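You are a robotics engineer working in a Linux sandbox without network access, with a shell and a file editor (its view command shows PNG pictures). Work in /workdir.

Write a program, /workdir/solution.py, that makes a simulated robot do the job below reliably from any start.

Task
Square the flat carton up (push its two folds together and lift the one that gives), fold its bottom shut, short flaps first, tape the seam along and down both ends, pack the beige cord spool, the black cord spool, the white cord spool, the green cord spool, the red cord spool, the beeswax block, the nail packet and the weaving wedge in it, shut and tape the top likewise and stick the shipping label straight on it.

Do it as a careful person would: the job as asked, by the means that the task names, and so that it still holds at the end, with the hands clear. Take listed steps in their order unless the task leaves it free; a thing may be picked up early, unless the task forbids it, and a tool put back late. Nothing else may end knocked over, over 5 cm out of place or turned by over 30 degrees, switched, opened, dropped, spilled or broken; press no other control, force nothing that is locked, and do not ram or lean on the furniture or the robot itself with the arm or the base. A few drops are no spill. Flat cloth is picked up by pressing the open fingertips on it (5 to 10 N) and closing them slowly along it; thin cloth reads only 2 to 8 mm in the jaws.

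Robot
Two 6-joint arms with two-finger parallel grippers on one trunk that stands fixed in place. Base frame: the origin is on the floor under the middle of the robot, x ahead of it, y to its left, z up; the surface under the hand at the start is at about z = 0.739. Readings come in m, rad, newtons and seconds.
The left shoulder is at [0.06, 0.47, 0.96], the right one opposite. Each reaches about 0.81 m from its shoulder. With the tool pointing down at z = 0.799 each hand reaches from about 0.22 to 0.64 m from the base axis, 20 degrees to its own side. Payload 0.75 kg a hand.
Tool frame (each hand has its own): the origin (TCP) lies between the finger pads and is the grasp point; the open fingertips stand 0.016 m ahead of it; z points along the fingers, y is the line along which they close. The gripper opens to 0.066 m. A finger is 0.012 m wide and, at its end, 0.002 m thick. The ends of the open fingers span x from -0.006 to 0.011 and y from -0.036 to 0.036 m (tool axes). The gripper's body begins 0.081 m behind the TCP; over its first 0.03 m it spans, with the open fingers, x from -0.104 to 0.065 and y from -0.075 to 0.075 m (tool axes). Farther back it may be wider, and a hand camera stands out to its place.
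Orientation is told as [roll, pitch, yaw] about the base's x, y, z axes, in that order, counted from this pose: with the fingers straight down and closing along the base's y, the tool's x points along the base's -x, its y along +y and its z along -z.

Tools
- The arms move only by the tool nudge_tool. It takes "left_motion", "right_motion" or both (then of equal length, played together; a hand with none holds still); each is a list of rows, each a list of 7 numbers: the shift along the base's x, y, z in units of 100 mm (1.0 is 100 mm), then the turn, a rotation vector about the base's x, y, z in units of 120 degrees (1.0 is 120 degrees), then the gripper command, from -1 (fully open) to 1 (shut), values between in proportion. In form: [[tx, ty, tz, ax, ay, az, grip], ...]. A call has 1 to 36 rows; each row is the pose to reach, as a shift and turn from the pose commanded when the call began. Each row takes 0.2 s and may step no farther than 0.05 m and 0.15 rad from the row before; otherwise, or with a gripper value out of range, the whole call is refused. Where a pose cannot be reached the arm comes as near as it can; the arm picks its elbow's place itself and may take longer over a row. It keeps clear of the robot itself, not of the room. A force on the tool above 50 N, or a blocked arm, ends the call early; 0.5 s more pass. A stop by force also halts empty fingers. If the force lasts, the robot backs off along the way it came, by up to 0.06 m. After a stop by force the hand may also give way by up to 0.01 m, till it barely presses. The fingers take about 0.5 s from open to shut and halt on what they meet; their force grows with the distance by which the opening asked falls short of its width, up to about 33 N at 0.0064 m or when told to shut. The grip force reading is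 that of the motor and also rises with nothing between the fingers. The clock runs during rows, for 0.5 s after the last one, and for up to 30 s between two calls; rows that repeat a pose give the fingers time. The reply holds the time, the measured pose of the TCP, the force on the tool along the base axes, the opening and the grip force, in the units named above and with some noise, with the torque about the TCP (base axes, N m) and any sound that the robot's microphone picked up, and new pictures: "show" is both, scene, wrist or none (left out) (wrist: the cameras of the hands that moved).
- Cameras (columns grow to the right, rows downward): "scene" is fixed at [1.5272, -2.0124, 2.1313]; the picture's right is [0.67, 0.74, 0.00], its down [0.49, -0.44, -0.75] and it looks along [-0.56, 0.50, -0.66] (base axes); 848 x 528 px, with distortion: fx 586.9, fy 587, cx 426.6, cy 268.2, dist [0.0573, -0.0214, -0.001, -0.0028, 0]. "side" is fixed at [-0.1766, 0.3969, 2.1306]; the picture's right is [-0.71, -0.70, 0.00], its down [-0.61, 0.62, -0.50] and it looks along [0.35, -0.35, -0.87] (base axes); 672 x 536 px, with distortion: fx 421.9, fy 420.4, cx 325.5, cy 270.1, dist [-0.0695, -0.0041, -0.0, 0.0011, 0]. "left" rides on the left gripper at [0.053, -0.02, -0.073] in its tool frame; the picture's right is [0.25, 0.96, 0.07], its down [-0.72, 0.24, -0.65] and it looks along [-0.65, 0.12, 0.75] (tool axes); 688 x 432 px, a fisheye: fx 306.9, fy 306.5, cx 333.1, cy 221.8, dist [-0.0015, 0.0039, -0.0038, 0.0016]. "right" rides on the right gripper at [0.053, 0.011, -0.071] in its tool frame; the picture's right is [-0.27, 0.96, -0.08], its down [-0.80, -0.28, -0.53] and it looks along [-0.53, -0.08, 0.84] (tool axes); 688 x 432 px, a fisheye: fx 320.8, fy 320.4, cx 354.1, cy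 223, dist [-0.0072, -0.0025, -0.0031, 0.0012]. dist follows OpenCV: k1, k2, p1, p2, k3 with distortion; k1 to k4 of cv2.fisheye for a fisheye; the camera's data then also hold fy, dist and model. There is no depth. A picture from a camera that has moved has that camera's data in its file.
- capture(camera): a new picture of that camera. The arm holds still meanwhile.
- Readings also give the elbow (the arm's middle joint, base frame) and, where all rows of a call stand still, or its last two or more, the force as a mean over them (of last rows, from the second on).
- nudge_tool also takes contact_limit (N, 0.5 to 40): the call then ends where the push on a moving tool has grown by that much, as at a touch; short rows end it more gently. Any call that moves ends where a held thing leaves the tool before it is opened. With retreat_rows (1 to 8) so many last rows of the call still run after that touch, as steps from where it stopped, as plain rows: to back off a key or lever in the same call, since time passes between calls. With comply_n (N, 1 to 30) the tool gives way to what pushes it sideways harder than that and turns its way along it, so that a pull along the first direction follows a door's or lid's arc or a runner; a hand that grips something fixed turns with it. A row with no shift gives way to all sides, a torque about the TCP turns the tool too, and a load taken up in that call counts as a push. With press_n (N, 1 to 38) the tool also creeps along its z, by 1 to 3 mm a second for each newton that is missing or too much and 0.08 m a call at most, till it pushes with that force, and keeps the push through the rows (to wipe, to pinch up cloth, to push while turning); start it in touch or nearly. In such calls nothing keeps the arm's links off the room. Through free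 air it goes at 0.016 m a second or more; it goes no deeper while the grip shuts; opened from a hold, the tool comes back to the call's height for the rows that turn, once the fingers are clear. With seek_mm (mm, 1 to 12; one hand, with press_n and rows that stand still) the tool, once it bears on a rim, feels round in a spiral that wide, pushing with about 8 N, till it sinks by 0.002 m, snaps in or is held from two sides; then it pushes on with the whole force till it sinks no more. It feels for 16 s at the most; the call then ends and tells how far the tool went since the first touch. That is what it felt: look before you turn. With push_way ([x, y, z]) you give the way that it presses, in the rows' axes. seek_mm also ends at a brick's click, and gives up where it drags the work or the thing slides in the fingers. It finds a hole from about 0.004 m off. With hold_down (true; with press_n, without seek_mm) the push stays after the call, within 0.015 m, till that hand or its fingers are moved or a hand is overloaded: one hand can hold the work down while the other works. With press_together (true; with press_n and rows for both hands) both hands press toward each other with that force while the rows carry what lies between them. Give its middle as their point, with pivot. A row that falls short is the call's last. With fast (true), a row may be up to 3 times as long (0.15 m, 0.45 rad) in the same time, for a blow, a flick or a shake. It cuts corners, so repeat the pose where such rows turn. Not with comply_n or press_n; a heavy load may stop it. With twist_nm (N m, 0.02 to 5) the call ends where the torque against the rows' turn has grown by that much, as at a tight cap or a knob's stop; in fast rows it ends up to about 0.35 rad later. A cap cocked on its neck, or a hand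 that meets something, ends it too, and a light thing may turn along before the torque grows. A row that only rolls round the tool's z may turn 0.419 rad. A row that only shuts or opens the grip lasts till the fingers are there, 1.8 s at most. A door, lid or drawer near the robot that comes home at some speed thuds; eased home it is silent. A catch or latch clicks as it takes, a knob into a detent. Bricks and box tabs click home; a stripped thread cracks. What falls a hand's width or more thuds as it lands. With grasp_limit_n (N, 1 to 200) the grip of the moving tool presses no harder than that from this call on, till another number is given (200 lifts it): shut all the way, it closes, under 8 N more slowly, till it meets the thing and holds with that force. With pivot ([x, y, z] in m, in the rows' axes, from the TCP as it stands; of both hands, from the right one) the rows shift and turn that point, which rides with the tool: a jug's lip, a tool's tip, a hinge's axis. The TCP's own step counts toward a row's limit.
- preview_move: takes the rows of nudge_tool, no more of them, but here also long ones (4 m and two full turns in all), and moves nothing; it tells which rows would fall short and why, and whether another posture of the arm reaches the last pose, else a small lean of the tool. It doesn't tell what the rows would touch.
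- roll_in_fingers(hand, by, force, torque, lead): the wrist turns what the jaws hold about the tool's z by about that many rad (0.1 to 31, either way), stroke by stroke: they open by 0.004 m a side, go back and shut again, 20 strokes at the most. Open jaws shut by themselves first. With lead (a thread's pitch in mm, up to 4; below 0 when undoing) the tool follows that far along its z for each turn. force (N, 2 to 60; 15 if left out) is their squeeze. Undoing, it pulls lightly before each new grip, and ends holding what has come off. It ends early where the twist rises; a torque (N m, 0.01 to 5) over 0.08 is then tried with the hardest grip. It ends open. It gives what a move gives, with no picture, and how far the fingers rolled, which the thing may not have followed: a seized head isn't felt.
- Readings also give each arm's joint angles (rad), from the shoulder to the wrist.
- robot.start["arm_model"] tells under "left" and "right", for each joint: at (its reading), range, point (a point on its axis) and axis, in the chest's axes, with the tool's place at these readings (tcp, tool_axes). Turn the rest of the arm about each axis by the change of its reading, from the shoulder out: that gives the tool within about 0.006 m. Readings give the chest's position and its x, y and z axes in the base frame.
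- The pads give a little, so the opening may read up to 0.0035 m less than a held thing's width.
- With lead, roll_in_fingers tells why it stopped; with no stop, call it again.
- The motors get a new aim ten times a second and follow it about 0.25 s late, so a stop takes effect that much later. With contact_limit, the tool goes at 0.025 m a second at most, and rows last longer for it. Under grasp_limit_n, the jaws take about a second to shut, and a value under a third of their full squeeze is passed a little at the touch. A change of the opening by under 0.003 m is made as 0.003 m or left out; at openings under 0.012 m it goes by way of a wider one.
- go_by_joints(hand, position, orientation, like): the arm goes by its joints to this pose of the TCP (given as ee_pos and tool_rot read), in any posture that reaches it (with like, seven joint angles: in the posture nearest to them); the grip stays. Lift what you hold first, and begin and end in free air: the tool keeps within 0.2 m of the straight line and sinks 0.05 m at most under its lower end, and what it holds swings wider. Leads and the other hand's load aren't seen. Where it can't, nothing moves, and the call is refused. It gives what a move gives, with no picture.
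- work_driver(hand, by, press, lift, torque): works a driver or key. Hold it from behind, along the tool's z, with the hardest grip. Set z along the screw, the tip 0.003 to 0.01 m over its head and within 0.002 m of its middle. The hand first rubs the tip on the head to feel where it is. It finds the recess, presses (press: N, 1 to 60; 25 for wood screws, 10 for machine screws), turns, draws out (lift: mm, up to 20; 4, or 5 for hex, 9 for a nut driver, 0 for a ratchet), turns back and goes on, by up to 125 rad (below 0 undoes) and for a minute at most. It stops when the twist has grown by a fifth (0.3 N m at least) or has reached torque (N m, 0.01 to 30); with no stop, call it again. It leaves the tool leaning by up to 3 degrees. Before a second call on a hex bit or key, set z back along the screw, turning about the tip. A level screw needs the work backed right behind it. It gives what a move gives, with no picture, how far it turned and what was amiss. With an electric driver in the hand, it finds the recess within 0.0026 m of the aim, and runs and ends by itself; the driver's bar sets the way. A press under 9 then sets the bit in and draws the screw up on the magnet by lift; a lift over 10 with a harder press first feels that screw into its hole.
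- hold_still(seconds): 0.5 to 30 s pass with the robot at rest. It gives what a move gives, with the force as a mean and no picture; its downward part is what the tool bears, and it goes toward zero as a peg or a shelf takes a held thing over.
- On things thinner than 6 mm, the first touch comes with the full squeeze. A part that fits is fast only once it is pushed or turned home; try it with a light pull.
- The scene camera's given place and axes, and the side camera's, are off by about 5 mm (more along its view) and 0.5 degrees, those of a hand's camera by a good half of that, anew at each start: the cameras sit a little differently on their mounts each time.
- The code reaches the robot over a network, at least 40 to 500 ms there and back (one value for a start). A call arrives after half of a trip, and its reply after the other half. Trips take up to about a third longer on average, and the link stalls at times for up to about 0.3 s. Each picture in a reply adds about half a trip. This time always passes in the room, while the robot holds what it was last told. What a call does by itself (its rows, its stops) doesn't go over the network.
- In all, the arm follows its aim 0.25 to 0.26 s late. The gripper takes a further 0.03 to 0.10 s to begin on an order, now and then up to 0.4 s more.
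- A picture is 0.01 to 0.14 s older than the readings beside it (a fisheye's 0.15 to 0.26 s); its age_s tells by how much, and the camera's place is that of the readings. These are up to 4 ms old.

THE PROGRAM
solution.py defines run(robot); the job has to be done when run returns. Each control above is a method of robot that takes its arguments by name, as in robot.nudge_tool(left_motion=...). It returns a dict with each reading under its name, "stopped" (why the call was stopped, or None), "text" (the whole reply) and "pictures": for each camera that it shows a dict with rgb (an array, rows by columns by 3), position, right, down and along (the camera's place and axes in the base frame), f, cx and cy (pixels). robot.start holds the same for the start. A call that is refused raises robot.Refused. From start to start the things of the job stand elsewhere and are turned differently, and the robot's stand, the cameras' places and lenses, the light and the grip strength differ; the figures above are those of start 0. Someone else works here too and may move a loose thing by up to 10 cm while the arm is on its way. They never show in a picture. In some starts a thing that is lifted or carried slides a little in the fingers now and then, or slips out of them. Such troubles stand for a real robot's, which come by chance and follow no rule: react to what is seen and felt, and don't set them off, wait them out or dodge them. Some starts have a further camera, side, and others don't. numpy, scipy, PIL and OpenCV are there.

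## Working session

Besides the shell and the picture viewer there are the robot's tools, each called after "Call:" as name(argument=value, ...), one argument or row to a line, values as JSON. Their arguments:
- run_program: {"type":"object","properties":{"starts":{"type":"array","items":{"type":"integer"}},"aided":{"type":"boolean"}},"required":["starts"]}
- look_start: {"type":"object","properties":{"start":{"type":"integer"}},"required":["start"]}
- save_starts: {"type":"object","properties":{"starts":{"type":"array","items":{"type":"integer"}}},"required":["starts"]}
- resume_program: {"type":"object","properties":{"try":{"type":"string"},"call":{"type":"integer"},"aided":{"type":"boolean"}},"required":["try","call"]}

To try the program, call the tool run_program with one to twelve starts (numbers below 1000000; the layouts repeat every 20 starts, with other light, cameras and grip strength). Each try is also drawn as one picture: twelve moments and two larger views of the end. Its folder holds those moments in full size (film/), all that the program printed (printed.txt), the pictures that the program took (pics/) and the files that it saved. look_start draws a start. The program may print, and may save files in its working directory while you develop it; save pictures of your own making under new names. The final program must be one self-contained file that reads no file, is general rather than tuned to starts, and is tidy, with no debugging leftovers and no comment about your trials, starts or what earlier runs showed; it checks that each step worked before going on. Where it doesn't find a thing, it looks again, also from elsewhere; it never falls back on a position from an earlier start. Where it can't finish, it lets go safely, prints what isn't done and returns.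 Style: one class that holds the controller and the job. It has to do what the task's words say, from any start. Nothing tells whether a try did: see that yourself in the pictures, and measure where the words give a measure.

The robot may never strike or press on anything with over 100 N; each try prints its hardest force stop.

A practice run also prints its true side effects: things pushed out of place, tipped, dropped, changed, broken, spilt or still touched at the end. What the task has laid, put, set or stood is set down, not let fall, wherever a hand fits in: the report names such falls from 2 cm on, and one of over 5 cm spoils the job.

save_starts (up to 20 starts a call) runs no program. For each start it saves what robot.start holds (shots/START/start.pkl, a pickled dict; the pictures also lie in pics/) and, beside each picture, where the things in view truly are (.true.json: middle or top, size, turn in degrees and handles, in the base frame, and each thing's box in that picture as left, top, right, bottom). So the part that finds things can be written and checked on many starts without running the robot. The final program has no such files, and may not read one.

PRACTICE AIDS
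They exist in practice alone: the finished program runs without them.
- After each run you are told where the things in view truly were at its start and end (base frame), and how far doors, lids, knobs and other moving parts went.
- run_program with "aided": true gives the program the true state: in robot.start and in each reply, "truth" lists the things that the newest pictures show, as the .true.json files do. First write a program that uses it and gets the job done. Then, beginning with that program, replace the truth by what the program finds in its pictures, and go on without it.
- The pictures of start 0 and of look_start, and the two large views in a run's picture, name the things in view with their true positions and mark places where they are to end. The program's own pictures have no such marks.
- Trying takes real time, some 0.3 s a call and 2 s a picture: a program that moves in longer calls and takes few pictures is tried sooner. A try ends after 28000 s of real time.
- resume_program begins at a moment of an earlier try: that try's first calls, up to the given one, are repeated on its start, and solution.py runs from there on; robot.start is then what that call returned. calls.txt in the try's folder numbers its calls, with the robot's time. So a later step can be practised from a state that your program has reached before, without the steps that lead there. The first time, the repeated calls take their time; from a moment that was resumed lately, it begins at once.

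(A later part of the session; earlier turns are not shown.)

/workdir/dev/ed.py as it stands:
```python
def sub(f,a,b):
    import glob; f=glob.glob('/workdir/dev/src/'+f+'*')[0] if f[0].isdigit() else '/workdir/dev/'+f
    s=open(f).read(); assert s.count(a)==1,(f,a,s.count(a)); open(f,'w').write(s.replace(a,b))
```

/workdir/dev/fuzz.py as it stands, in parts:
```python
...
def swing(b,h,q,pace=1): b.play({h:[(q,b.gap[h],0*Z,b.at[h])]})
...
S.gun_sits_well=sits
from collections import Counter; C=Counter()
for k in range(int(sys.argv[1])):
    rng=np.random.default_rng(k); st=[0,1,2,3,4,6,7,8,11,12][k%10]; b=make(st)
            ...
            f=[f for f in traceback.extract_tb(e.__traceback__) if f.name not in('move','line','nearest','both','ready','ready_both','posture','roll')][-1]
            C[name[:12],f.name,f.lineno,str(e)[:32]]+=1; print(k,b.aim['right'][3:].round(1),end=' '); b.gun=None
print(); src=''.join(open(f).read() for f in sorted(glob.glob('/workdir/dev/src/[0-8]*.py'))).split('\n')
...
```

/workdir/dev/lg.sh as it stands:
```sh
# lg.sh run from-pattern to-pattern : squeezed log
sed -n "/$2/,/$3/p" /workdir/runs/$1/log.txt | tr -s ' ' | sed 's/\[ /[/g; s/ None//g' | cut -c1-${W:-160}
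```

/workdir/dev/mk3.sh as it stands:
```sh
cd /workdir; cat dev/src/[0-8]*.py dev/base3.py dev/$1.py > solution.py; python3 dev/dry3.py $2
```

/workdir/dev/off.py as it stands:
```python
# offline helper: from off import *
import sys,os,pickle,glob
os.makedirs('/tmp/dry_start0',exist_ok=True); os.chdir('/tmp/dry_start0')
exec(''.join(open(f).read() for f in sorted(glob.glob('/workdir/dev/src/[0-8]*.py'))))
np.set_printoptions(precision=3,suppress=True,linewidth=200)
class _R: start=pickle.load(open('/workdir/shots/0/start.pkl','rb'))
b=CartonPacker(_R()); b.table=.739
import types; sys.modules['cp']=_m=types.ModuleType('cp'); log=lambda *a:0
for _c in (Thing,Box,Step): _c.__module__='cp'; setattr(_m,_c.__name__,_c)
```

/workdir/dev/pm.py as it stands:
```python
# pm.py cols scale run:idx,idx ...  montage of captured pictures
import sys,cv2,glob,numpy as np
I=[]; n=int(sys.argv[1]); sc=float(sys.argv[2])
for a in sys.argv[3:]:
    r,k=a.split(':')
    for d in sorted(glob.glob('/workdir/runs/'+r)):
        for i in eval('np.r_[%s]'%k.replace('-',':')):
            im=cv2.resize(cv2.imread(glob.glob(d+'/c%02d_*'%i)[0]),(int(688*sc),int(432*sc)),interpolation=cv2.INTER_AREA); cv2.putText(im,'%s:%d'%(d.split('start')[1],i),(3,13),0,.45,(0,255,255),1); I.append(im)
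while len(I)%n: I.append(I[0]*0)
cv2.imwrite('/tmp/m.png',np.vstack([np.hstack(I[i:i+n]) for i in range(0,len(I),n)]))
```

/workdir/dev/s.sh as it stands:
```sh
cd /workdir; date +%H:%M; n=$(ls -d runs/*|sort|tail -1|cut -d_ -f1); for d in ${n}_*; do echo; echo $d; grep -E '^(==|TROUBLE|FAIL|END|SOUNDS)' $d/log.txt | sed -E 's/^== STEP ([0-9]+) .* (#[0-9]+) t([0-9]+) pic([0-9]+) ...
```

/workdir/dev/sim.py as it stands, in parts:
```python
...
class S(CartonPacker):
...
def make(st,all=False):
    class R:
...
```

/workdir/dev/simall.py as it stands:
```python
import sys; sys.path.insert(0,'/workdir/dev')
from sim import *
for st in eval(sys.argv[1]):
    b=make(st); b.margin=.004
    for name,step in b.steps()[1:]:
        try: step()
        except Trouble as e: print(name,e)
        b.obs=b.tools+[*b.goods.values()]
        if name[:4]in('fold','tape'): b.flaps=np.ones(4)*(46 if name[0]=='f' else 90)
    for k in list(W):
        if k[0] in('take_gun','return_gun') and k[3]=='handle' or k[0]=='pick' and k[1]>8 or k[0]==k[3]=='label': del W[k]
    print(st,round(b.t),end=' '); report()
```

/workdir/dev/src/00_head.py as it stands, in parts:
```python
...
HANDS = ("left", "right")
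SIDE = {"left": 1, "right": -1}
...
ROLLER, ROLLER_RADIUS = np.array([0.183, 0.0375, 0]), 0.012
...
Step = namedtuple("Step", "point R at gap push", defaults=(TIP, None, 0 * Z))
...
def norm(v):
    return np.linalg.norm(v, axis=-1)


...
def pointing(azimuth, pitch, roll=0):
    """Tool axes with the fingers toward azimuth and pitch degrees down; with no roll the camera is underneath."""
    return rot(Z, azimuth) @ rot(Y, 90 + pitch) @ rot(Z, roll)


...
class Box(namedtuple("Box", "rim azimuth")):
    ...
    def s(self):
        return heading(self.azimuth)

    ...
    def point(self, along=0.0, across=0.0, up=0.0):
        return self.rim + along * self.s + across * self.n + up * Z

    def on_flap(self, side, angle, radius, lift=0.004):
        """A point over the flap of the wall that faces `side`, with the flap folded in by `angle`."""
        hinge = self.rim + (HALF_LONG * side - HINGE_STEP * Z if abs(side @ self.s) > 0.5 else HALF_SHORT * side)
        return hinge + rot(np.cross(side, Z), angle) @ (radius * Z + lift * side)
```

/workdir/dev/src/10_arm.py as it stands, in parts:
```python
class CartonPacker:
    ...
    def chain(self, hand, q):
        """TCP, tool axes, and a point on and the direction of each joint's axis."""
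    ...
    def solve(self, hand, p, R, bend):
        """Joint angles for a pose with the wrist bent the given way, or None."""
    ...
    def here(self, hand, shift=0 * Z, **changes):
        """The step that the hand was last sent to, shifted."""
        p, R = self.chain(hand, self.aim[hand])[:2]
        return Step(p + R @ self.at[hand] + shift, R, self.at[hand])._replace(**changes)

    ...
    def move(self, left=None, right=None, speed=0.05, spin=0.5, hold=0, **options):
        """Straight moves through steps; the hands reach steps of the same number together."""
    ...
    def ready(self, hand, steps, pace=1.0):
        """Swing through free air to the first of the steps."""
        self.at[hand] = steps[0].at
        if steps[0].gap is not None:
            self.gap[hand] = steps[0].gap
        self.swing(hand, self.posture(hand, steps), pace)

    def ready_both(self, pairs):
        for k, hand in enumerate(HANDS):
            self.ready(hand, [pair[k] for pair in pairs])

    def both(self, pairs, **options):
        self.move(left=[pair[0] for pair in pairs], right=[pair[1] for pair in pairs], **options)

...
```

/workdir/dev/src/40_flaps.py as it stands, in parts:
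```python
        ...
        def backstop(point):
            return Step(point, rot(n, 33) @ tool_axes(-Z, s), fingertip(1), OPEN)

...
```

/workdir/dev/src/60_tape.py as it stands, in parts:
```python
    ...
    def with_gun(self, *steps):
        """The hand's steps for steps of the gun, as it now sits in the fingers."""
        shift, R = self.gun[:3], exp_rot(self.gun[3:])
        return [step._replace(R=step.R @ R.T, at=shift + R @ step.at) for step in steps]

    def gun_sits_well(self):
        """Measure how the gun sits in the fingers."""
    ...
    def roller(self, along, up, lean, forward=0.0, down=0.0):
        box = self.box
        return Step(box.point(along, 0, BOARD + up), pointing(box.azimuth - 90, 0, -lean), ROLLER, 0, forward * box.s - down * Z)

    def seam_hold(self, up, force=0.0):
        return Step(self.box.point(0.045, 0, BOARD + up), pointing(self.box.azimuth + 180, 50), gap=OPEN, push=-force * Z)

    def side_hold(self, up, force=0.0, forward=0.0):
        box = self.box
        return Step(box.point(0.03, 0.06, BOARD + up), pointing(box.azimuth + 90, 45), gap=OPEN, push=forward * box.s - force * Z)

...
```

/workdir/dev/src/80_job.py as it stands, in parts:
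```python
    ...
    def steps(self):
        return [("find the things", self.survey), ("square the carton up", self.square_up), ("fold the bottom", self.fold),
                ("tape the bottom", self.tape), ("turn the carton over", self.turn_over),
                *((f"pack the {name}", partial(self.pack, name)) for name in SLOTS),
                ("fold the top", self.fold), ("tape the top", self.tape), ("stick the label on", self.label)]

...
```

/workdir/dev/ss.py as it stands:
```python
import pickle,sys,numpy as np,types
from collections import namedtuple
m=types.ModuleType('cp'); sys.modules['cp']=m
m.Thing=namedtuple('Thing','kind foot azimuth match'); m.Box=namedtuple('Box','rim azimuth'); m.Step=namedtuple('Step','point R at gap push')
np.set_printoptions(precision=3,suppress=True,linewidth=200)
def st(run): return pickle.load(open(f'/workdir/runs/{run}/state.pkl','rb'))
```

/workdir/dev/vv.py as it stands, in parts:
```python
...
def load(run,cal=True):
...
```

```bash
cd /workdir && python3 - <<'P'
import sys; sys.path.insert(0,'dev')
from ed import sub
sub('60','down + (rise if self.gun is None else self.with_gun(*rise)))\n                return down, rise','self.with_gun(*down, *rise))\n                return self.with_gun(*down), self.with_gun(*rise)')
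sub('60','''        self.gun = np.zeros(6)
        self.move(right=rise[:3]''','''        self.has_gun = True
        self.move(right=rise[:3]''')
sub('60','''self.with_gun(*rise[::-1]), speed=0.08, spin=0.35)
        self.gun, self.load["right"] = None, (0.0, 0 * Z)''','''rise[::-1], speed=0.08, spin=0.35)
        self.has_gun, self.gun, self.load["right"] = False, np.zeros(6), (0.0, 0 * Z)''')
sub('60','self.move(right=self.here("right", 0.05 * Z))\n        self.ready("right", down)','self.move(right=down[1::-1], speed=0.1)')
sub('10','self.gun, self.gun_home, self.sounds = None, None, ""','self.has_gun, self.gun, self.gun_home, self.sounds = False, np.zeros(6), None, ""')
sub('80','if self.gun is not None:','if self.has_gun:')
sub('60','self.roller(0, 0, 10)._replace(point=self.box.point(0, -0.06, 0.05))','Step(self.box.point(0, -0.03, 0.07), pointing(self.box.azimuth - 90, -15), ROLLER)')
sub('60','''        self.move(left=[self.side_hold(0.03), self.seam_hold(0.04)], speed=0.08)
        self.gun_sits_well()
        self.move(left=self.seam_hold(0.1), speed=0.1)
''','''        self.move(left=self.side_hold(0.08), speed=0.08)
        self.ready("left", [self.seam_hold(0.08)])
        self.gun_sits_well()
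''')
P
python3 dev/fuzz.py 40
```

```text
30 [ 1.8  1.3 -1.2] Traceback (most recent call last):
  File "/workdir/dev/fuzz.py", line 21, in <module>
    try: step()
         ~~~~^^
  File "<string>", line 776, in fold
  File "<string>", line 836, in bring
  File "/workdir/dev/fuzz.py", line 10, in find_box
    b.box=Box(b.box.rim+k*np.r_[rng.uniform(-.015,.015,2),0],b.box.azimuth+k*rng.uniform(-7,7)); b.seen_at=b.reading['time']; b.flaps=b.next_flaps*np.ones(4)
              ^^^^^^^^^
AttributeError: 'NoneType' object has no attribute 'rim'
```

```bash
cd /workdir && python3 - <<'P'
import sys; sys.path.insert(0,'dev')
from ed import sub
sub('fuzz.py',"b.gun=None","b.gun=np.zeros(6)\n            if not b.box: break")
sub('fuzz.py',"range(int(sys.argv[1]))","range(*map(int,sys.argv[1:]))")
P
python3 dev/fuzz.py 30 100
```

```text
30 [ 1.8  1.3 -1.2] 54 [1.2 1.3 1.9] 54 [0.  1.3 0. ] 54 [0.  1.3 0. ] 54 [0.  1.3 0. ] 54 [0.  1.3 0. ] 54 [0.  1.3 0. ] 54 [0.  1.3 0. ] 54 [0.  1.3 0. ] 54 [0.  1.3 0. ] 54 [1.2 1.3 1.9] 54 [1.2 1.3 1.9] 54 [1.2 1.3 1.9] 80 [ 1.8  1.3 -1.2] 85 [1.2 1.3 1.9] 
2 square the c stand_up 768 the left wrist cannot follow the :: self.both([held(middle + 0.12 * Z, 5, 0), held(middle + 0.17 * Z, 30, 0.2 * yaw), held(goa
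1 turn the car shove_box 854 the left arm has no posture for  :: self.ready(hand, ways[hand])
1 pack the bei pack 1075 the left arm has no posture for  :: self.ready("left", [between, above] + down)
1 pack the bla pack 1075 the left arm has no posture for  :: self.ready("left", [between, above] + down)
1 pack the whi pack 1075 the left arm has no posture for  :: self.ready("left", [between, above] + down)
1 pack the gre pack 1075 the left arm has no posture for  :: self.ready("left", [between, above] + down)
1 pack the red pack 1075 the left arm has no posture for  :: self.ready("left", [between, above] + down)
1 pack the bee pack 1075 the left arm has no posture for  :: self.ready("left", [between, above] + down)
1 pack the nai pack 1075 the left arm has no posture for  :: self.ready("left", [between, above] + down)
1 pack the wea pack 1075 the left arm has no posture for  :: self.ready("left", [between, above] + down)
1 fold the top shove_box 854 the left arm has no posture for  :: self.ready(hand, ways[hand])
1 tape the top shove_box 854 the left arm has no posture for  :: self.ready(hand, ways[hand])
1 stick the la shove_box 854 the left arm has no posture for  :: self.ready(hand, ways[hand])
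1 fold the bot fold_flaps 806 the right arm has no posture for :: self.ready("right", right + away)
```

```bash
cd /workdir && cat > dev/marg.py <<'P'
# marg.py : per source line, worst joint margins in the nominal job
import sys; sys.path.insert(0,'/workdir/dev')
from sim import *
M={}
def command(b,h,q):
    f=sys._getframe(1); sw=False
    while f.f_code.co_name in('play','move','both','swing','ready','ready_both','look','grip','level','roll'): sw|=f.f_code.co_name=='swing'; f=f.f_back
    if not sw:
        P=b.chain(h,q)[2]; v=np.array([abs(q[3]),abs(q[5]),q[4],-q[4],norm(P[3]-P[0]),q[1]]); k=(f.f_code.co_name,f.f_lineno,h[0]); M[k]=np.maximum(M.get(k,-9),v)
    return CartonPacker.command(b,h,q)
S.command=command
def fb(b): b.seen_at=b.reading['time']; b.flaps=np.ones(4)*90
S.find_box=fb
for st in eval(sys.argv[1]):
    b=make(st)
    for name,step in b.steps()[1:]: step()
for k,v in M.items():
    if (v>[2.8,2.8,2.05,1.68,.585,1.1]).any(): print(*k,v.round(3))
P
python3 dev/marg.py 0,3
```

```text
fold_flaps 807 l [2.936 1.881 1.054 1.317 0.498 0.238]
fold_flaps 807 r [2.569 2.943 1.72  1.496 0.564 0.607]
fold_flaps 808 l [2.939 1.874 0.941 1.182 0.553 0.775]
fold_flaps 808 r [2.542 2.936 1.487 1.298 0.532 0.707]
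fold_flaps 809 r [2.564 2.984 1.694 1.471 0.563 0.685]
fold_flaps 816 l [2.945 1.827 1.196 1.484 0.573 0.754]
shove_box 856 r [2.646 2.856 0.525 1.127 0.452 0.579]
take_gun 932 r [ 3.008  0.709 -0.753  1.121  0.418  0.361]
take_gun 937 r [ 3.023  0.718 -0.566  0.753  0.395  0.496]
take_gun 938 r [ 3.023  0.718 -0.566  0.652  0.394  0.496]
take_gun 941 r [ 3.023  0.983 -0.564  1.208  0.392  0.53 ]
return_gun 947 r [ 3.023  1.507 -0.564  1.534  0.486  0.53 ]
return_gun 949 r [ 3.023  0.713 -0.582  0.66   0.392  0.479]
return_gun 950 r [ 3.018  0.712 -0.638  1.193  0.425  0.438]
pack 1076 l [2.787 2.905 1.973 1.201 0.575 0.745]
pack 1082 l [2.787 2.905 1.973 1.201 0.575 0.868]
pack 1083 l [2.774 2.867 1.922 1.167 0.56  0.568]
```

```bash
cd /workdir && cat >> dev/sim.py <<'P'
def show(b,h,steps,bend):
    r=b.range[h]; b.range[h]=r*0+[-9,9]; Q=[b.solve(h,s.point-s.R@s.at,s.R,bend) for s in steps]; b.range[h]=r
    print(h,bend,'off',b.offset[h][3:].round(2),*[q if q is None else '(%.1f %.1f %.1f)'%tuple(q[3:]) for q in Q])
def verbose():
    P=S.posture; Mv=S.move
    def posture(b,h,steps):
        try: return P(b,h,steps)
        except Trouble:
            if sys._getframe(1).f_code.co_name!='gun_steps' and not hasattr(b,'told'): b.told=1; [show(b,h,steps,k) for k in(1,-1)]
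            raise
    def move(b,**k):
        try: return Mv(b,**k)
        except Trouble as e:
            h=str(e).split()[1]; s=k[h] if isinstance(k[h],list) else [k[h]]; show(b,h,[b.here(h)]+s,int(np.sign(b.aim[h][4]))); raise
    S.posture=posture; S.move=move
P
sed -i 's/^from collections import Counter/verbose()\nfrom collections import Counter/' dev/fuzz.py; for k in 30 80 54 85; do python3 dev/fuzz.py $k $((k+1)) | grep off; done
```

```text
left 1 off [-0.01 -0.01  0.12] (2.0 1.2 2.0) (2.0 1.2 2.1) (2.0 1.1 2.7) (2.4 1.0 3.0) (2.8 1.1 -3.0) (2.8 1.1 -3.0)
left 1 off [-0.06 -0.06  0.13] (2.0 1.2 2.0) (2.0 1.2 2.1) (2.0 1.1 2.7) (2.4 1.0 3.0) (2.8 1.1 -3.0) (2.8 1.1 -3.0)
left 1 off [ 0.09 -0.03  0.06] None (0.8 1.7 -2.0) (0.8 1.5 -2.0) (0.8 1.4 -2.1) (0.9 1.4 -2.1) (0.9 1.3 -2.2) (0.9 1.2 -2.2) (1.0 1.2 -2.3) (1.0 1.1 -2.3) (0.9 1.2 -2.3) (0.8 1.4 -2.1)
left -1 off [ 0.09 -0.03  0.06] None (-2.4 -1.7 1.1) (-2.3 -1.5 1.1) (-2.3 -1.4 1.1) (-2.3 -1.4 1.0) (-2.3 -1.3 1.0) (-2.2 -1.2 0.9) (-2.2 -1.2 0.9) (-2.2 -1.1 0.8) (-2.2 -1.2 0.8) (-2.3 -1.4 1.1)
right 1 off [-0.02  0.01 -0.01] None (0.6 1.6 -0.2) (0.6 1.6 -0.1) (0.6 1.6 -0.1) (0.6 1.6 -0.1) (0.6 1.6 -0.1) (0.6 1.5 -0.1) (0.6 1.5 -0.1) (0.6 1.5 -0.1) (0.6 1.4 -0.1) (0.6 1.4 -0.1) (0.6 1.4 -0.1) (0.6 1.4 -0.2) (0.6 1.5 -0.1) (0.6 1.9 0.0)
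right -1 off [-0.02  0.01 -0.01] None (-2.6 -1.6 3.0) (-2.6 -1.6 3.0) (-2.6 -1.6 3.0) (-2.6 -1.6 3.0) (-2.6 -1.6 3.0) (-2.6 -1.5 3.0) (-2.6 -1.5 3.0) (-2.6 -1.5 3.0) (-2.6 -1.4 3.0) (-2.6 -1.4 3.0) (-2.6 -1.4 3.0) (-2.6 -1.4 3.0) (-2.6 -1.5 3.0) (-2.5 -1.9 -3.1)
```

```bash
cd /workdir && python3 - <<'P'
import sys; sys.path.insert(0,'dev')
from ed import sub
sub('10','def posture(self, hand, steps):','def posture(self, hand, steps, bends=(1, -1)):')
sub('10','''        for bend in (1, -1):
            way = [self.aim''','''        for bend in bends:
            way = [self.aim''')
sub('10','def swing(self, hand, q, pace=1.0):','def swing(self, hand, q):')
sub('10','int(10 / pace * max(','int(10 * max(')
sub('10','def ready(self, hand, steps, pace=1.0):','def ready(self, hand, steps, bends=(1, -1)):')
sub('10','self.posture(hand, steps), pace)','self.posture(hand, steps, bends))')
sub('30','''        self.ready_both(down)
        self.both(down, speed=0.12)
        if angle''','''        for k, hand in enumerate(HANDS):
            self.ready(hand, [pair[k] for pair in down], [-SIDE[hand]])
        self.both(down, speed=0.12)
        if angle''')
sub('50','pointing(toward + 90 + 90 * sign, 41)','pointing(toward + 90 + 90 * sign, 41 + 80 * up)')
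sub('40','backstop(box.on_flap(-s, 0, 0.15, 0.05))','backstop(box.on_flap(-s, 0, 0.125, 0.045))')
P
python3 dev/fuzz.py 20 120 | grep -v off; python3 dev/simall.py 0,6
```

```text
tape the bottom the tape does not hold the flaps
tape the top the tape does not hold the flaps
0 1286 take_gun 21 r roll 1 st 0 | return_gun 2 r roll 2 st 0 | fold_flaps 44 l HAND 2 st  | 
tape the bottom the tape does not hold the flaps
tape the top the tape does not hold the flaps
6 1274 stand_up 13 r label -1 st 6 | turn_over 11 r feeder 1 st 6 | turn_over 15 r feeder 3 st 6 | fold_flaps 44 l HAND 2 st  | Traceback (most recent call last):
  File "/workdir/dev/fuzz.py", line 22, in <module>
    try: step()
         ~~~~^^
  File "<string>", line 729, in square_up
  File "<string>", line 666, in make_room
  File "<string>", line 438, in ready_both
  File "<string>", line 434, in ready
TypeError: verbose.<locals>.posture() takes 3 positional arguments but 4 were given
```

```bash
cd /workdir && sed -i 's/def posture(b,h,steps):/def posture(b,h,steps,*a):/; s/try: return P(b,h,steps)/try: return P(b,h,steps,*a)/' dev/sim.py; python3 dev/fuzz.py 28 90 | grep -v off; sh dev/mk3.sh f19
```

```text
dry END 0
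```

Call:
run_program(
  starts=[2,7,11],
  aided=true,
)

```text
start 2: the program ran to its end; ended at 1723 s after 724 calls; force stops 0; side effects: none; picture: runs/068_start2/film.png
truly, at the start (base frame, m): flat carton middle [0.433, 0.137, 0.74], turned -85.0 degrees; beige cord spool middle [0.271, 0.438, 0.76], turned -102.0 degrees; flat carton inside top [0.389, 0.133, 0.827], turned -85.0 degrees; black cord spool middle [0.302, 0.352, 0.76], turned -36.0 degrees; white cord spool middle [0.383, 0.455, 0.76], turned 33.0 degrees; green cord spool middle [0.412, 0.342, 0.76], turned 84.0 degrees; red cord spool middle [0.45, 0.45, 0.76], turned 97.0 degrees; beeswax block middle [0.571, 0.39, 0.75], turned 93.0 degrees; nail packet middle [0.496, 0.368, 0.754], turned 106.0 degrees; weaving wedge middle [0.524, 0.504, 0.748], turned -103.0 degrees; shipping label middle [0.616, -0.234, 0.813], turned -85.0 degrees; flat carton back bottom flap middle [0.354, -0.04, 0.75], turned to 0.0 degrees (shut 90.0, open 0.0); flat carton front bottom flap middle [0.34, 0.129, 0.74], turned to 0.0 degrees (shut 90.0, open 0.0); flat carton left bottom flap middle [0.341, 0.164, 0.747], turned to 0.0 degrees (shut 90.0, open 0.0); flat carton back wall middle [0.448, -0.032, 0.75], turned to 178.0 degrees (shut 90.0, open 0.0); flat carton left wall middle [0.43, 0.172, 0.747], turned to 2.0 degrees (shut 90.0, open 0.0)
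truly, at the end (base frame, m): flat carton middle [0.47, 0.011, 0.791], turned -70.0 degrees; beige cord spool middle [0.402, 0.083, 0.768], turned -158.0 degrees; flat carton inside top [0.388, -0.018, 0.746], turned -70.0 degrees; black cord spool middle [0.469, -0.081, 0.768], turned -24.0 degrees; white cord spool middle [0.317, 0.055, 0.768], turned -34.0 degrees; green cord spool middle [0.376, -0.111, 0.768], turned -1.0 degrees; red cord spool middle [0.436, 0.02, 0.766], turned 43.0 degrees; beeswax block middle [0.415, -0.056, 0.757], turned 110.0 degrees; nail packet middle [0.35, -0.027, 0.759], turned 111.0 degrees; weaving wedge middle [0.352, -0.029, 0.785], turned 109.0 degrees; shipping label middle [0.349, -0.034, 0.843], turned 20.0 degrees; flat carton right top flap middle [0.415, -0.093, 0.838], turned to 89.9 degrees (shut 90.0, open 0.0); flat carton left top flap middle [0.362, 0.055, 0.838], turned to 89.9 degrees (shut 90.0, open 0.0); flat carton back top flap middle [0.347, -0.034, 0.841], turned to 90.2 degrees (shut 90.0, open 0.0); flat carton right wall middle [0.43, -0.133, 0.791], turned to 89.7 degrees (shut 90.0, open 0.0); flat carton front top flap middle [0.429, -0.004, 0.841], turned to 90.2 degrees (shut 90.0, open 0.0)
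truly, parts that move: flat carton back bottom flap turns from 90 (shut) to 0 (open) degrees: 0 at the start, -0.3 to 90.3 on the way, 90 at the end; flat carton front bottom flap turns from 90 (shut) to 0 (open) degrees: 0 at the start, -1.1 to 90.3 on the way, 90 at the end; flat carton left bottom flap turns from 90 (shut) to 0 (open) degrees: 0 at the start, 0 to 97.2 on the way, 89.7 at the end; flat carton back wall turns from 90 (shut) to 0 (open) degrees: 178 at the start, 45 to 178 on the way, 90.3 at the end; flat carton left wall turns from 90 (shut) to 0 (open) degrees: 2 at the start, 2 to 135 on the way, 89.7 at the end; flat carton right bottom flap turns from 90 (shut) to 0 (open) degrees: -0 at the start, -0 to 98.5 on the way, 89.7 at the end; flat carton back top flap turns from 90 (shut) to 0 (open) degrees: 0 at the start, 0 to 90.3 on the way, 90.2 at the end; flat carton front top flap turns from 90 (shut) to 0 (open) degrees: 0 at the start, -1.5 to 90.3 on the way, 90.2 at the end

start 7: the program ran to its end; ended at 1787 s after 738 calls; force stops 0; side effects: mo spool1 was dropped, not set down; black cord spool was let fall 14 cm into its place; picture: runs/068_start7/film.png
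truly, at the start (base frame, m): flat carton middle [0.447, 0.066, 0.745], turned -96.0 degrees; beige cord spool middle [0.379, 0.359, 0.765], turned -93.0 degrees; flat carton inside top [0.403, 0.071, 0.831], turned -96.0 degrees; black cord spool middle [0.476, 0.272, 0.765], turned -45.0 degrees; white cord spool middle [0.536, 0.366, 0.765], turned -4.0 degrees; green cord spool middle [0.334, 0.305, 0.765], turned 31.0 degrees; red cord spool middle [0.453, 0.342, 0.765], turned 115.0 degrees; beeswax block middle [0.568, 0.27, 0.754], turned -69.0 degrees; nail packet middle [0.666, 0.356, 0.757], turned -61.0 degrees; weaving wedge middle [0.636, 0.19, 0.753], turned -95.0 degrees; shipping label middle [0.557, -0.332, 0.818], turned -96.0 degrees; flat carton back bottom flap middle [0.336, -0.093, 0.755], turned to 0.0 degrees (shut 90.0, open 0.0); flat carton front bottom flap middle [0.354, 0.076, 0.745], turned to 0.0 degrees (shut 90.0, open 0.0); flat carton left bottom flap middle [0.361, 0.11, 0.752], turned to 0.0 degrees (shut 90.0, open 0.0); flat carton back wall middle [0.43, -0.103, 0.755], turned to 178.0 degrees (shut 90.0, open 0.0); flat carton right bottom flap middle [0.337, -0.129, 0.748], turned to -0.0 degrees (shut 90.0, open 0.0)
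truly, at the end (base frame, m): flat carton middle [0.432, 0.107, 0.795], turned -59.0 degrees; beige cord spool middle [0.349, 0.154, 0.772], turned -130.0 degrees; flat carton inside top [0.358, 0.062, 0.751], turned -59.0 degrees; black cord spool middle [0.411, 0.038, 0.772], turned -42.0 degrees; white cord spool middle [0.264, 0.11, 0.772], turned -115.0 degrees; green cord spool middle [0.334, 0.305, 0.765], turned 31.0 degrees; red cord spool middle [0.387, 0.095, 0.77], turned 71.0 degrees; beeswax block middle [0.365, -0.036, 0.761], turned -62.0 degrees; nail packet middle [0.666, 0.356, 0.757], turned -61.0 degrees; weaving wedge middle [0.636, 0.19, 0.753], turned -95.0 degrees; shipping label middle [0.557, -0.332, 0.818], turned -96.0 degrees; red tape gun middle [0.403, -0.436, 0.772], turned 5.0 degrees; flat carton left top flap middle [0.296, 0.165, 0.885], turned to 1.3 degrees (shut 90.0, open 0.0); label feeder middle [0.583, -0.335, 0.78], turned -96.0 degrees; flat carton left wall middle [0.295, 0.166, 0.795], turned to 89.4 degrees (shut 90.0, open 0.0); flat carton front top flap middle [0.432, 0.107, 0.889], turned to 0.4 degrees (shut 90.0, open 0.0)
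truly, parts that move: flat carton back bottom flap turns from 90 (shut) to 0 (open) degrees: 0 at the start, 0 to 90.3 on the way, 90.1 at the end; flat carton front bottom flap turns from 90 (shut) to 0 (open) degrees: 0 at the start, 0 to 90.3 on the way, 90.1 at the end; flat carton left bottom flap turns from 90 (shut) to 0 (open) degrees: 0 at the start, 0 to 101.2 on the way, 89.9 at the end; flat carton back wall turns from 90 (shut) to 0 (open) degrees: 178 at the start, 45 to 178 on the way, 90.6 at the end; flat carton right bottom flap turns from 90 (shut) to 0 (open) degrees: -0 at the start, -0 to 96.8 on the way, 89.9 at the end; flat carton left wall turns from 90 (shut) to 0 (open) degrees: 2 at the start, 2 to 135 on the way, 89.4 at the end; flat carton back top flap turns from 90 (shut) to 0 (open) degrees: 0 at the start, 0 to 0.9 on the way, 0.9 at the end; flat carton front top flap turns from 90 (shut) to 0 (open) degrees: 0 at the start, 0 to 0.4 on the way, 0.4 at the end

start 11: the program ran to its end; ended at 1586 s after 681 calls; force stops 0; side effects: none; picture: runs/068_start11/film.png
truly, at the start (base frame, m): flat carton middle [0.445, 0.098, 0.739], turned -89.0 degrees; beige cord spool middle [0.322, 0.342, 0.757], turned -84.0 degrees; flat carton inside top [0.401, 0.097, 0.825], turned -89.0 degrees; black cord spool middle [0.421, 0.413, 0.757], turned -47.0 degrees; white cord spool middle [0.498, 0.418, 0.757], turned -9.0 degrees; green cord spool middle [0.325, 0.413, 0.757], turned 54.0 degrees; red cord spool middle [0.406, 0.348, 0.757], turned 126.0 degrees; beeswax block middle [0.502, 0.314, 0.749], turned -100.0 degrees; nail packet middle [0.628, 0.395, 0.752], turned -69.0 degrees; weaving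 wedge middle [0.604, 0.262, 0.747], turned -107.0 degrees; shipping label middle [0.603, -0.284, 0.812], turned -89.0 degrees; flat carton front bottom flap middle [0.351, 0.096, 0.739], turned to 0.0 degrees (shut 90.0, open 0.0); flat carton back bottom flap middle [0.355, -0.074, 0.748], turned to 0.0 degrees (shut 90.0, open 0.0); flat carton left bottom flap middle [0.355, 0.131, 0.746], turned to 0.0 degrees (shut 90.0, open 0.0); flat carton back wall middle [0.449, -0.072, 0.748], turned to 178.0 degrees (shut 90.0, open 0.0); flat carton left wall middle [0.444, 0.133, 0.746], turned to 2.0 degrees (shut 90.0, open 0.0)
truly, at the end (base frame, m): flat carton middle [0.477, 0.013, 0.789], turned -69.0 degrees; beige cord spool middle [0.386, -0.114, 0.764], turned 154.0 degrees; black cord spool middle [0.468, -0.083, 0.764], turned -53.0 degrees; white cord spool middle [0.326, 0.051, 0.764], turned -65.0 degrees; green cord spool middle [0.405, 0.082, 0.764], turned 8.0 degrees; red cord spool middle [0.43, 0.012, 0.762], turned 68.0 degrees; beeswax block middle [0.413, -0.048, 0.756], turned -75.0 degrees; nail packet middle [0.342, -0.031, 0.758], turned -71.0 degrees; weaving wedge middle [0.355, -0.038, 0.783], turned -70.0 degrees; shipping label middle [0.357, -0.038, 0.842], turned 22.0 degrees; flat carton right top flap middle [0.425, -0.092, 0.836], turned to 89.9 degrees (shut 90.0, open 0.0); flat carton back top flap middle [0.356, -0.035, 0.84], turned to 90.2 degrees (shut 90.0, open 0.0); flat carton left top flap middle [0.368, 0.055, 0.836], turned to 89.9 degrees (shut 90.0, open 0.0); flat carton front top flap middle [0.437, -0.003, 0.84], turned to 90.2 degrees (shut 90.0, open 0.0); flat carton right wall middle [0.441, -0.132,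 0.789], turned to 89.8 degrees (shut 90.0, open 0.0); flat carton left wall middle [0.352, 0.095, 0.789], turned to 89.8 degrees (shut 90.0, open 0.0)
truly, parts that move: flat carton front bottom flap turns from 90 (shut) to 0 (open) degrees: 0 at the start, 0 to 90.3 on the way, 90 at the end; flat carton back bottom flap turns from 90 (shut) to 0 (open) degrees: 0 at the start, 0 to 90.3 on the way, 90 at the end; flat carton left bottom flap turns from 90 (shut) to 0 (open) degrees: 0 at the start, 0 to 100.1 on the way, 89.7 at the end; flat carton back wall turns from 90 (shut) to 0 (open) degrees: 178 at the start, 45 to 178 on the way, 90.2 at the end; flat carton left wall turns from 90 (shut) to 0 (open) degrees: 2 at the start, 2 to 135 on the way, 89.8 at the end; flat carton right bottom flap turns from 90 (shut) to 0 (open) degrees: -0 at the start, -0 to 96.5 on the way, 89.7 at the end; flat carton back top flap turns from 90 (shut) to 0 (open) degrees: 0 at the start, 0 to 90.3 on the way, 90.2 at the end; flat carton front top flap turns from 90 (shut) to 0 (open) degrees: 0 at the start, 0 to 90.3 on the way, 90.2 at the end
```

```bash
cd /workdir && sh dev/s.sh
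```

```text
15:51

runs/068_start11
S0#1p0 S1#87p26 S2#121p28 S3#151p32 SOUNDS rrrrrrrrrr snap S4#277p58 S5#314p66 S6#331p68 S7#348p70 S8#365p72 S9#382p74 S10#399p76 S11#416p78 S12#433p80 S13#450p82 S14#497p90 SOUNDS rrrrrrrrrrr snapr snap S15#622p116 END 681 
runs/068_start2
S0#1p0 S1#87p26 S2#121p28 S3#151p32 SOUNDS rrrrrrrrrrr snap S4#276p58 S5#313p66 S6#330p68 S7#347p70 S8#364p72 S9#381p74 S10#398p76 S11#415p78 S12#432p80 S13#449p82 TROUBLE #464 fold 777 bring 840 shove_box 857 Troublea move fell short TROUBLE #487 fold 777 bring 840 shove_box 857 Troublea move fell short S14#542p98 SOUNDS rrrrrrrrrr snap S15#665p124 END 724 
runs/068_start7
S0#1p0 S1#87p26 S2#122p28 S3#152p32 SOUNDS rrrrrrrrrr snap TROUBLE #256 tape 1020 bring 840 shove_box 857 Troublea move fell short SOUNDS r snaprrrrrrrrr snap S4#389p78 S5#426p86 TROUBLE #451 pack 1075 pick 1050 Troublethe beige cord spool is not where it was S6#507p105 S7#524p107 TROUBLE #529 pack 1075 pick 1050 Troublethe white cord spool is not where it was S8#603p124 S9#620p126 S10#637p128 TROUBLE #642 pack 1075 pick 1050 Troublethe beeswax block is not where it was TROUBLE #686 pack 1075 pick 1050 Troublethe beeswax block is not where it was TROUBLE #730 pack 1075 pick 1050 Troublethe beeswax block is not where it was END 738 
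```

```bash
cd /workdir && cp -r dev/src dev/old/src068; for s in 2 7 11; do sh dev/lg.sh 068_start$s 'STEP 1 ' 'span' | tail -8 | cut -c1-100; done; sh dev/lg.sh 068_start11 'STEP 14' END | cut -c1-130
```

```text
#104 L694 l [-1 1 1] r [-1 -1 1] 0 [0.361, 0.088, 0.827] -91.0 lW=2 rW=2
#105 L696 l [3 -2 0] r [2 1 1] 0 [0.361, 0.088, 0.827] -91.0 lW=2 rW=2
#106 L699 l [3 -2 0] r [3 2 1] 0 [0.361, 0.088, 0.827] -91.0 lW=2 rW=2
#107 L699 l [10 6 0] r [7 -6 -2] 0 [0.361, 0.086, 0.827] -91.0 bW=178 lW=2 rW=2
#108 L701 l [6 0 1] r [3 1 -1] 0 [0.361, 0.086, 0.827] -91.0 bW=178 lW=2 rW=2
#109 L701 l [7 0 1] r [5 2 0] 0 [0.361, 0.086, 0.827] -91.0 bW=178 lW=2 rW=2
#110 L706 l [5 1 2] r [0 1 -2] 0 [0.36, 0.064, 0.827] -91.0 bW=151 lW=29 rW=29
span 0.4104162876841084 0.39824457543065633
#104 L694 l [-3 1 1] r [-2 -1 0] 0 [0.375, 0.11, 0.831] -94.0 lW=2 rW=2
#105 L696 l [3 0 2] r [2 0 0] 0 [0.375, 0.11, 0.831] -94.0 bW=178 lW=2 rW=2
#107 L699 l [4 0 -1] r [2 1 0] 0 [0.375, 0.11, 0.831] -94.0 bW=178 lW=2 rW=2
#108 L699 l [10 8 0] r [8 -6 0] 0 [0.375, 0.108, 0.832] -94.0 bW=178 lW=2 rW=2
#109 L701 l [5 1 0] r [4 -1 0] 0 [0.375, 0.108, 0.832] -94.0 bW=178 lW=2 rW=2
#110 L701 l [5 2 0] r [5 -1 0] 0 [0.376, 0.107, 0.832] -94.0 bW=178 lW=2 rW=2
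#111 L706 l [4 2 1] r [2 -1 0] 1 [0.372, 0.084, 0.833] -94.0 bW=150 lW=30 rW=30
span 0.4144113574467271 0.40075973969672063
#105 L694 l [-1 2 1] r [0 -2 0] 0 [0.362, 0.095, 0.825] -89.0 lW=2 rW=2
#106 L696 l [2 0 1] r [2 0 0] 0 [0.362, 0.095, 0.825] -89.0 lW=2 rW=2
#106 L699 l [2 0 1] r [2 0 0] 0 [0.362, 0.095, 0.825] -89.0 lW=2 rW=2
#107 L699 l [9 7 -1] r [7 -5 0] 0 [0.362, 0.093, 0.825] -89.0 bW=178 lW=2 rW=2
#108 L701 l [4 0 -1] r [2 1 -1] 0 [0.362, 0.093, 0.826] -90.0 bW=178 lW=2 rW=2
#109 L701 l [4 0 -1] r [4 2 0] 0 [0.363, 0.093, 0.826] -89.0 bW=178 lW=2 rW=2
#110 L706 l [4 0 3] r [0 1 1] 1 [0.361, 0.069, 0.827] -90.0 bW=149 lW=31 rW=31
span 0.4098438687602433 0.39705555647855445
== STEP 14 tape the top #497 t1192 pic90
box [0.374, -0.022, 122.366, 90.18, 85.803, 51.833, 86.27, 49.606] 0.94
#509 L625 l [0 0 0] r [-1 0 -1] 90 [0.378, -0.014, 0.745] -57.0 bT=50 fT=49 lT=87 rT=87
box [0.392, -0.002, 144.085, 90.153, 85.934, 50.916, 86.323, 50.725] 0.94
#526 L625 l [1 0 0] r [0 0 -2] 90 [0.395, 0.005, 0.745] -35.0 bT=50 fT=49 lT=87 rT=87
#528 L1009 l [0 -1 1] r [0 0 -2] 90 [0.396, 0.005, 0.745] -35.0 
gun at [0.419 -0.439 13.982] 0.97
hover [0.421 -0.439 13.159] 0.76
gun [-1. 1. -1.] [-3. -4. 1.] 0.64
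#551 aim [-166 0 40] miss [2 0 -1] true [-170 13 43] piv,tw [-4 -2] tilt 4 10 snap
#552 (-38,) aim [-156 0 -36] miss [-1 0 0] true [-165 6 -38] piv,tw [-4 -2] tilt 0 0 
#553 (-38, 3) aim [-136 0 -36] miss [7 0 -10] true [-138 7 -48] piv,tw [-4 -2] tilt -1 0 
#554 (-38, 5) aim [-129 0 -36] miss [1 -2 -10] true [-138 7 -49] piv,tw [-5 -3] tilt 0 0 
#555 (-38, 6.5) aim [-129 0 -36] miss [2 -2 -10] true [-137 6 -50] piv,tw [-5 -3] tilt 0 1 
#556 (-38, 6.5) aim [-129 0 4] miss [5 -2 -18] true [-137 7 -22] piv,tw [-5 -4] tilt -1 2 
#557 (-38, 6.5) aim [-129 0 8] miss [5 -2 -17] true [-136 9 -16] piv,tw [-6 -4] tilt 0 2 
#558 (-38, 6.5) aim [-129 0 12] miss [5 -1 -15] true [-138 11 -11] piv,tw [-6 -5] tilt 0 2 
#559 (-38, 6.5) aim [-129 0 16] miss [16 2 -1] true [-125 13 7] piv,tw [-6 -4] tilt 0 3 
#560 (-28, 0, 7) aim [-104 0 12] miss [6 0 -3] true [-105 11 8] piv,tw [-6 -1] tilt 0 3 
#561 (14, 0, 7) aim [-104 0 12] miss [5 -1 -7] true [-104 10 10] piv,tw [-7 -1] tilt 2 3 
#562 (14, 1, 7) aim [-50 0 5] miss [-2 -1 -1] true [-57 10 10] piv,tw [-7 -1] tilt 3 5 
#563 L992 l [-1 4 2] r [-1 -1 -1] 90 [0.396, 0.005, 0.745] -35.0 
#564 (16, 1, 7) aim [30 0 5] miss [-1 1 -1] true [24 10 10] piv,tw [-6 -1] tilt 3 7 
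#565 (24, 1, 7) aim [112 0 5] miss [-1 -1 -3] true [106 9 10] piv,tw [-7 -1] tilt 3 9 
#566 (58,) aim [146 0 -16] miss [5 -2 -4] true [148 8 -10] piv,tw [-7 -1] tilt 3 9 
#567 (58, -3) aim [136 0 -16] miss [1 0 -9] true [135 11 -15] piv,tw [-7 -1] tilt 3 9 
#568 (58, -5) aim [137 0 -16] miss [-1 0 -9] true [136 11 -17] piv,tw [-7 0] tilt 3 9 
#569 (58, -6.5) aim [137 0 -16] miss [-4 1 -10] true [135 11 -18] piv,tw [-7 0] tilt 3 9 
#570 (58, -8) aim [137 0 -16] miss [-7 2 -10] true [135 12 -24] piv,tw [-7 2] tilt 3 10 
#571 (58, -8, 1) aim [137 0 -42] miss [-9 2 -6] true [136 13 -47] piv,tw [-7 3] tilt 4 11 
#572 (48, -8) aim [137 0 -42] miss [-12 1 -11] true [134 13 -54] piv,tw [-7 4] tilt 3 12 snapsnap
#573 (25,) aim [166 0 60] miss [2 -1 -6] true [180 10 57] piv,tw [-7 5] tilt 3 12 snapsnap
SOUNDS rip rip rip rip, rip rip, rip rip, rip rip rip snap, rip, snap
gun [2. 1. -2.] [-4. -6. 3.] 0.65
#580 aim [-166 0 40] miss [-1 -2 -2] true [-165 9 43] piv,tw [-6 2] tilt 1 12 snapsnap
box [0.393, -0.003, 144.223, 90.242, 89.764, 85.702, 89.38, 86.984] 0.95
#597 L625 l [1 1 0] r [-1 1 -3] 90 [0.397, 0.004, 0.745] -35.0 
box [0.387, -0.016, 110.477, 89.788, 85.831, 83.261, 86.084, 83.495] 0.91
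#615 L625 l [1 2 0] r [-2 0 -2] 90 [0.391, -0.008, 0.745] -69.0 
== STEP 15 stick the label on #622 t1491 pic116
label [0.596 -0.294 0.81 0.062] [-0.002 0. -0. 0.062] 0.8148148148148148
#635 L1112 l [1 2 -2] r [0 0 -1] 90 [0.391, -0.008, 0.745] -69.0 
#638 L1113 l [1 2 -2] r [1 0 -1] 90 [0.391, -0.008, 0.745] -69.0 
0.0009
 #644 LABEL [[0.555, -0.283, 0.841], [0.076, 0.114, 0.0], -89.0, 33, [0.812, 0.869]]
 #649 LABEL [[0.357, -0.04, 0.927], [0.076, 0.114, 0.0], 22.0, 43, [0.89, 0.963]]
 #652 LABEL [[0.353, -0.029, 0.867], [0.076, 0.114, 0.0], 21.0, 28, [0.841, 0.893]]
 #655 LABEL [[0.351, -0.025, 0.851], [0.076, 0.114, 0.0], 21.0, 0, [0.841, 0.861]]
 #661 LABEL [[0.353, -0.027, 0.851], [0.076, 0.114, 0.0], 21.0, 0, [0.841, 0.861]]
 #664 LABEL [[0.354, -0.03, 0.844], [0.076, 0.114, 0.0], 21.0, 0, [0.841, 0.847]]
box [0.392, -0.026, 110.605, 89.937, 86.069, 83.291, 85.857, 84.457] 0.92
#681 L625 l [2 2 0] r [2 -2 -3] 90 [0.396, -0.018, 0.745] -69.0 
 #681 LABEL [[0.357, -0.038, 0.842], [0.076, 0.114, 0.0], 22.0, 0, [0.841, 0.842]]
END 681
```

```bash
cd /workdir && python3 dev/pm.py 4 0.55 068_start2:56,57,122,123 068_start11:56,57,114,115
```

```text
(no output)
```

View /tmp/m.png

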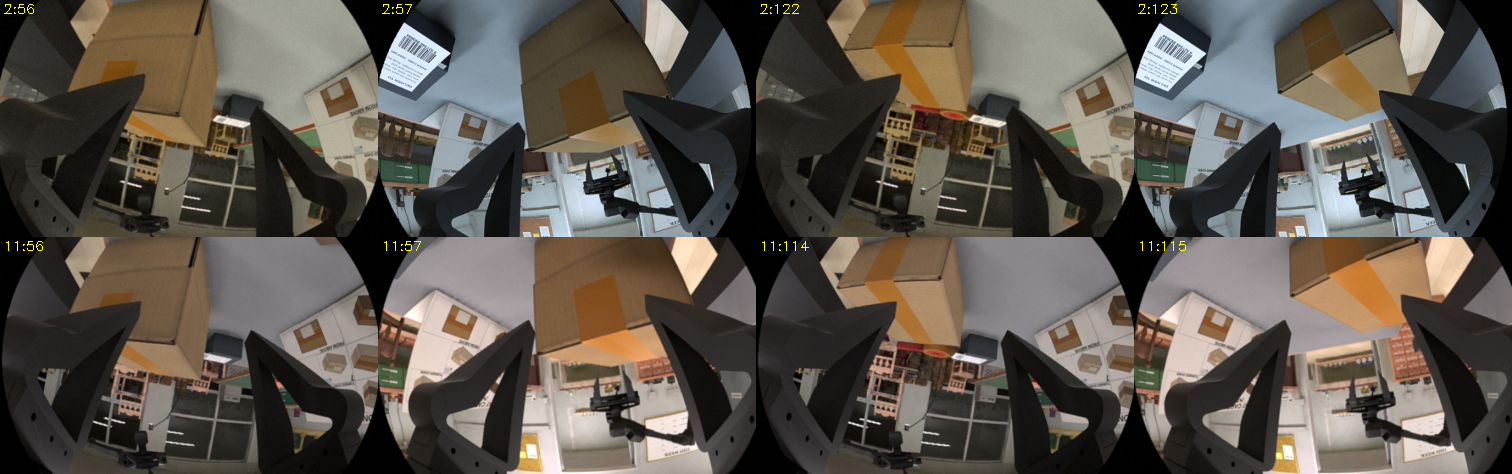

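```bash
cd /workdir && python3 dev/pm.py 4 0.55 068_start11:119-133; sh dev/lg.sh 068_start2 'STEP 15' END | cut -c1-130 | grep -v "L[0-9]"
```

```text
== STEP 15 stick the label on #665 t1625 pic124
label [0.617 -0.234 0.811 4.876] [-0.001 -0. 0. -0.124] 0.8275862068965517
0.0
 #687 LABEL [[0.568, -0.239, 0.84], [0.076, 0.114, 0.0], -86.0, 31, [0.813, 0.867]]
 #692 LABEL [[0.351, -0.043, 0.925], [0.076, 0.114, 0.0], 20.0, 44, [0.888, 0.962]]
 #695 LABEL [[0.348, -0.029, 0.867], [0.076, 0.114, 0.0], 19.0, 25, [0.843, 0.891]]
 #698 LABEL [[0.346, -0.026, 0.852], [0.076, 0.114, 0.0], 19.0, 0, [0.843, 0.862]]
 #704 LABEL [[0.347, -0.026, 0.852], [0.076, 0.114, 0.0], 19.0, 0, [0.843, 0.862]]
 #707 LABEL [[0.347, -0.028, 0.845], [0.076, 0.114, 0.0], 19.0, 0, [0.843, 0.846]]
box [0.389, -0.02, 110.191, 90.129, 89.825, 88.323, 90.075, 88.172] 0.93
 #724 LABEL [[0.349, -0.034, 0.843], [0.076, 0.114, 0.0], 20.0, 0, [0.843, 0.844]]
END 724
```

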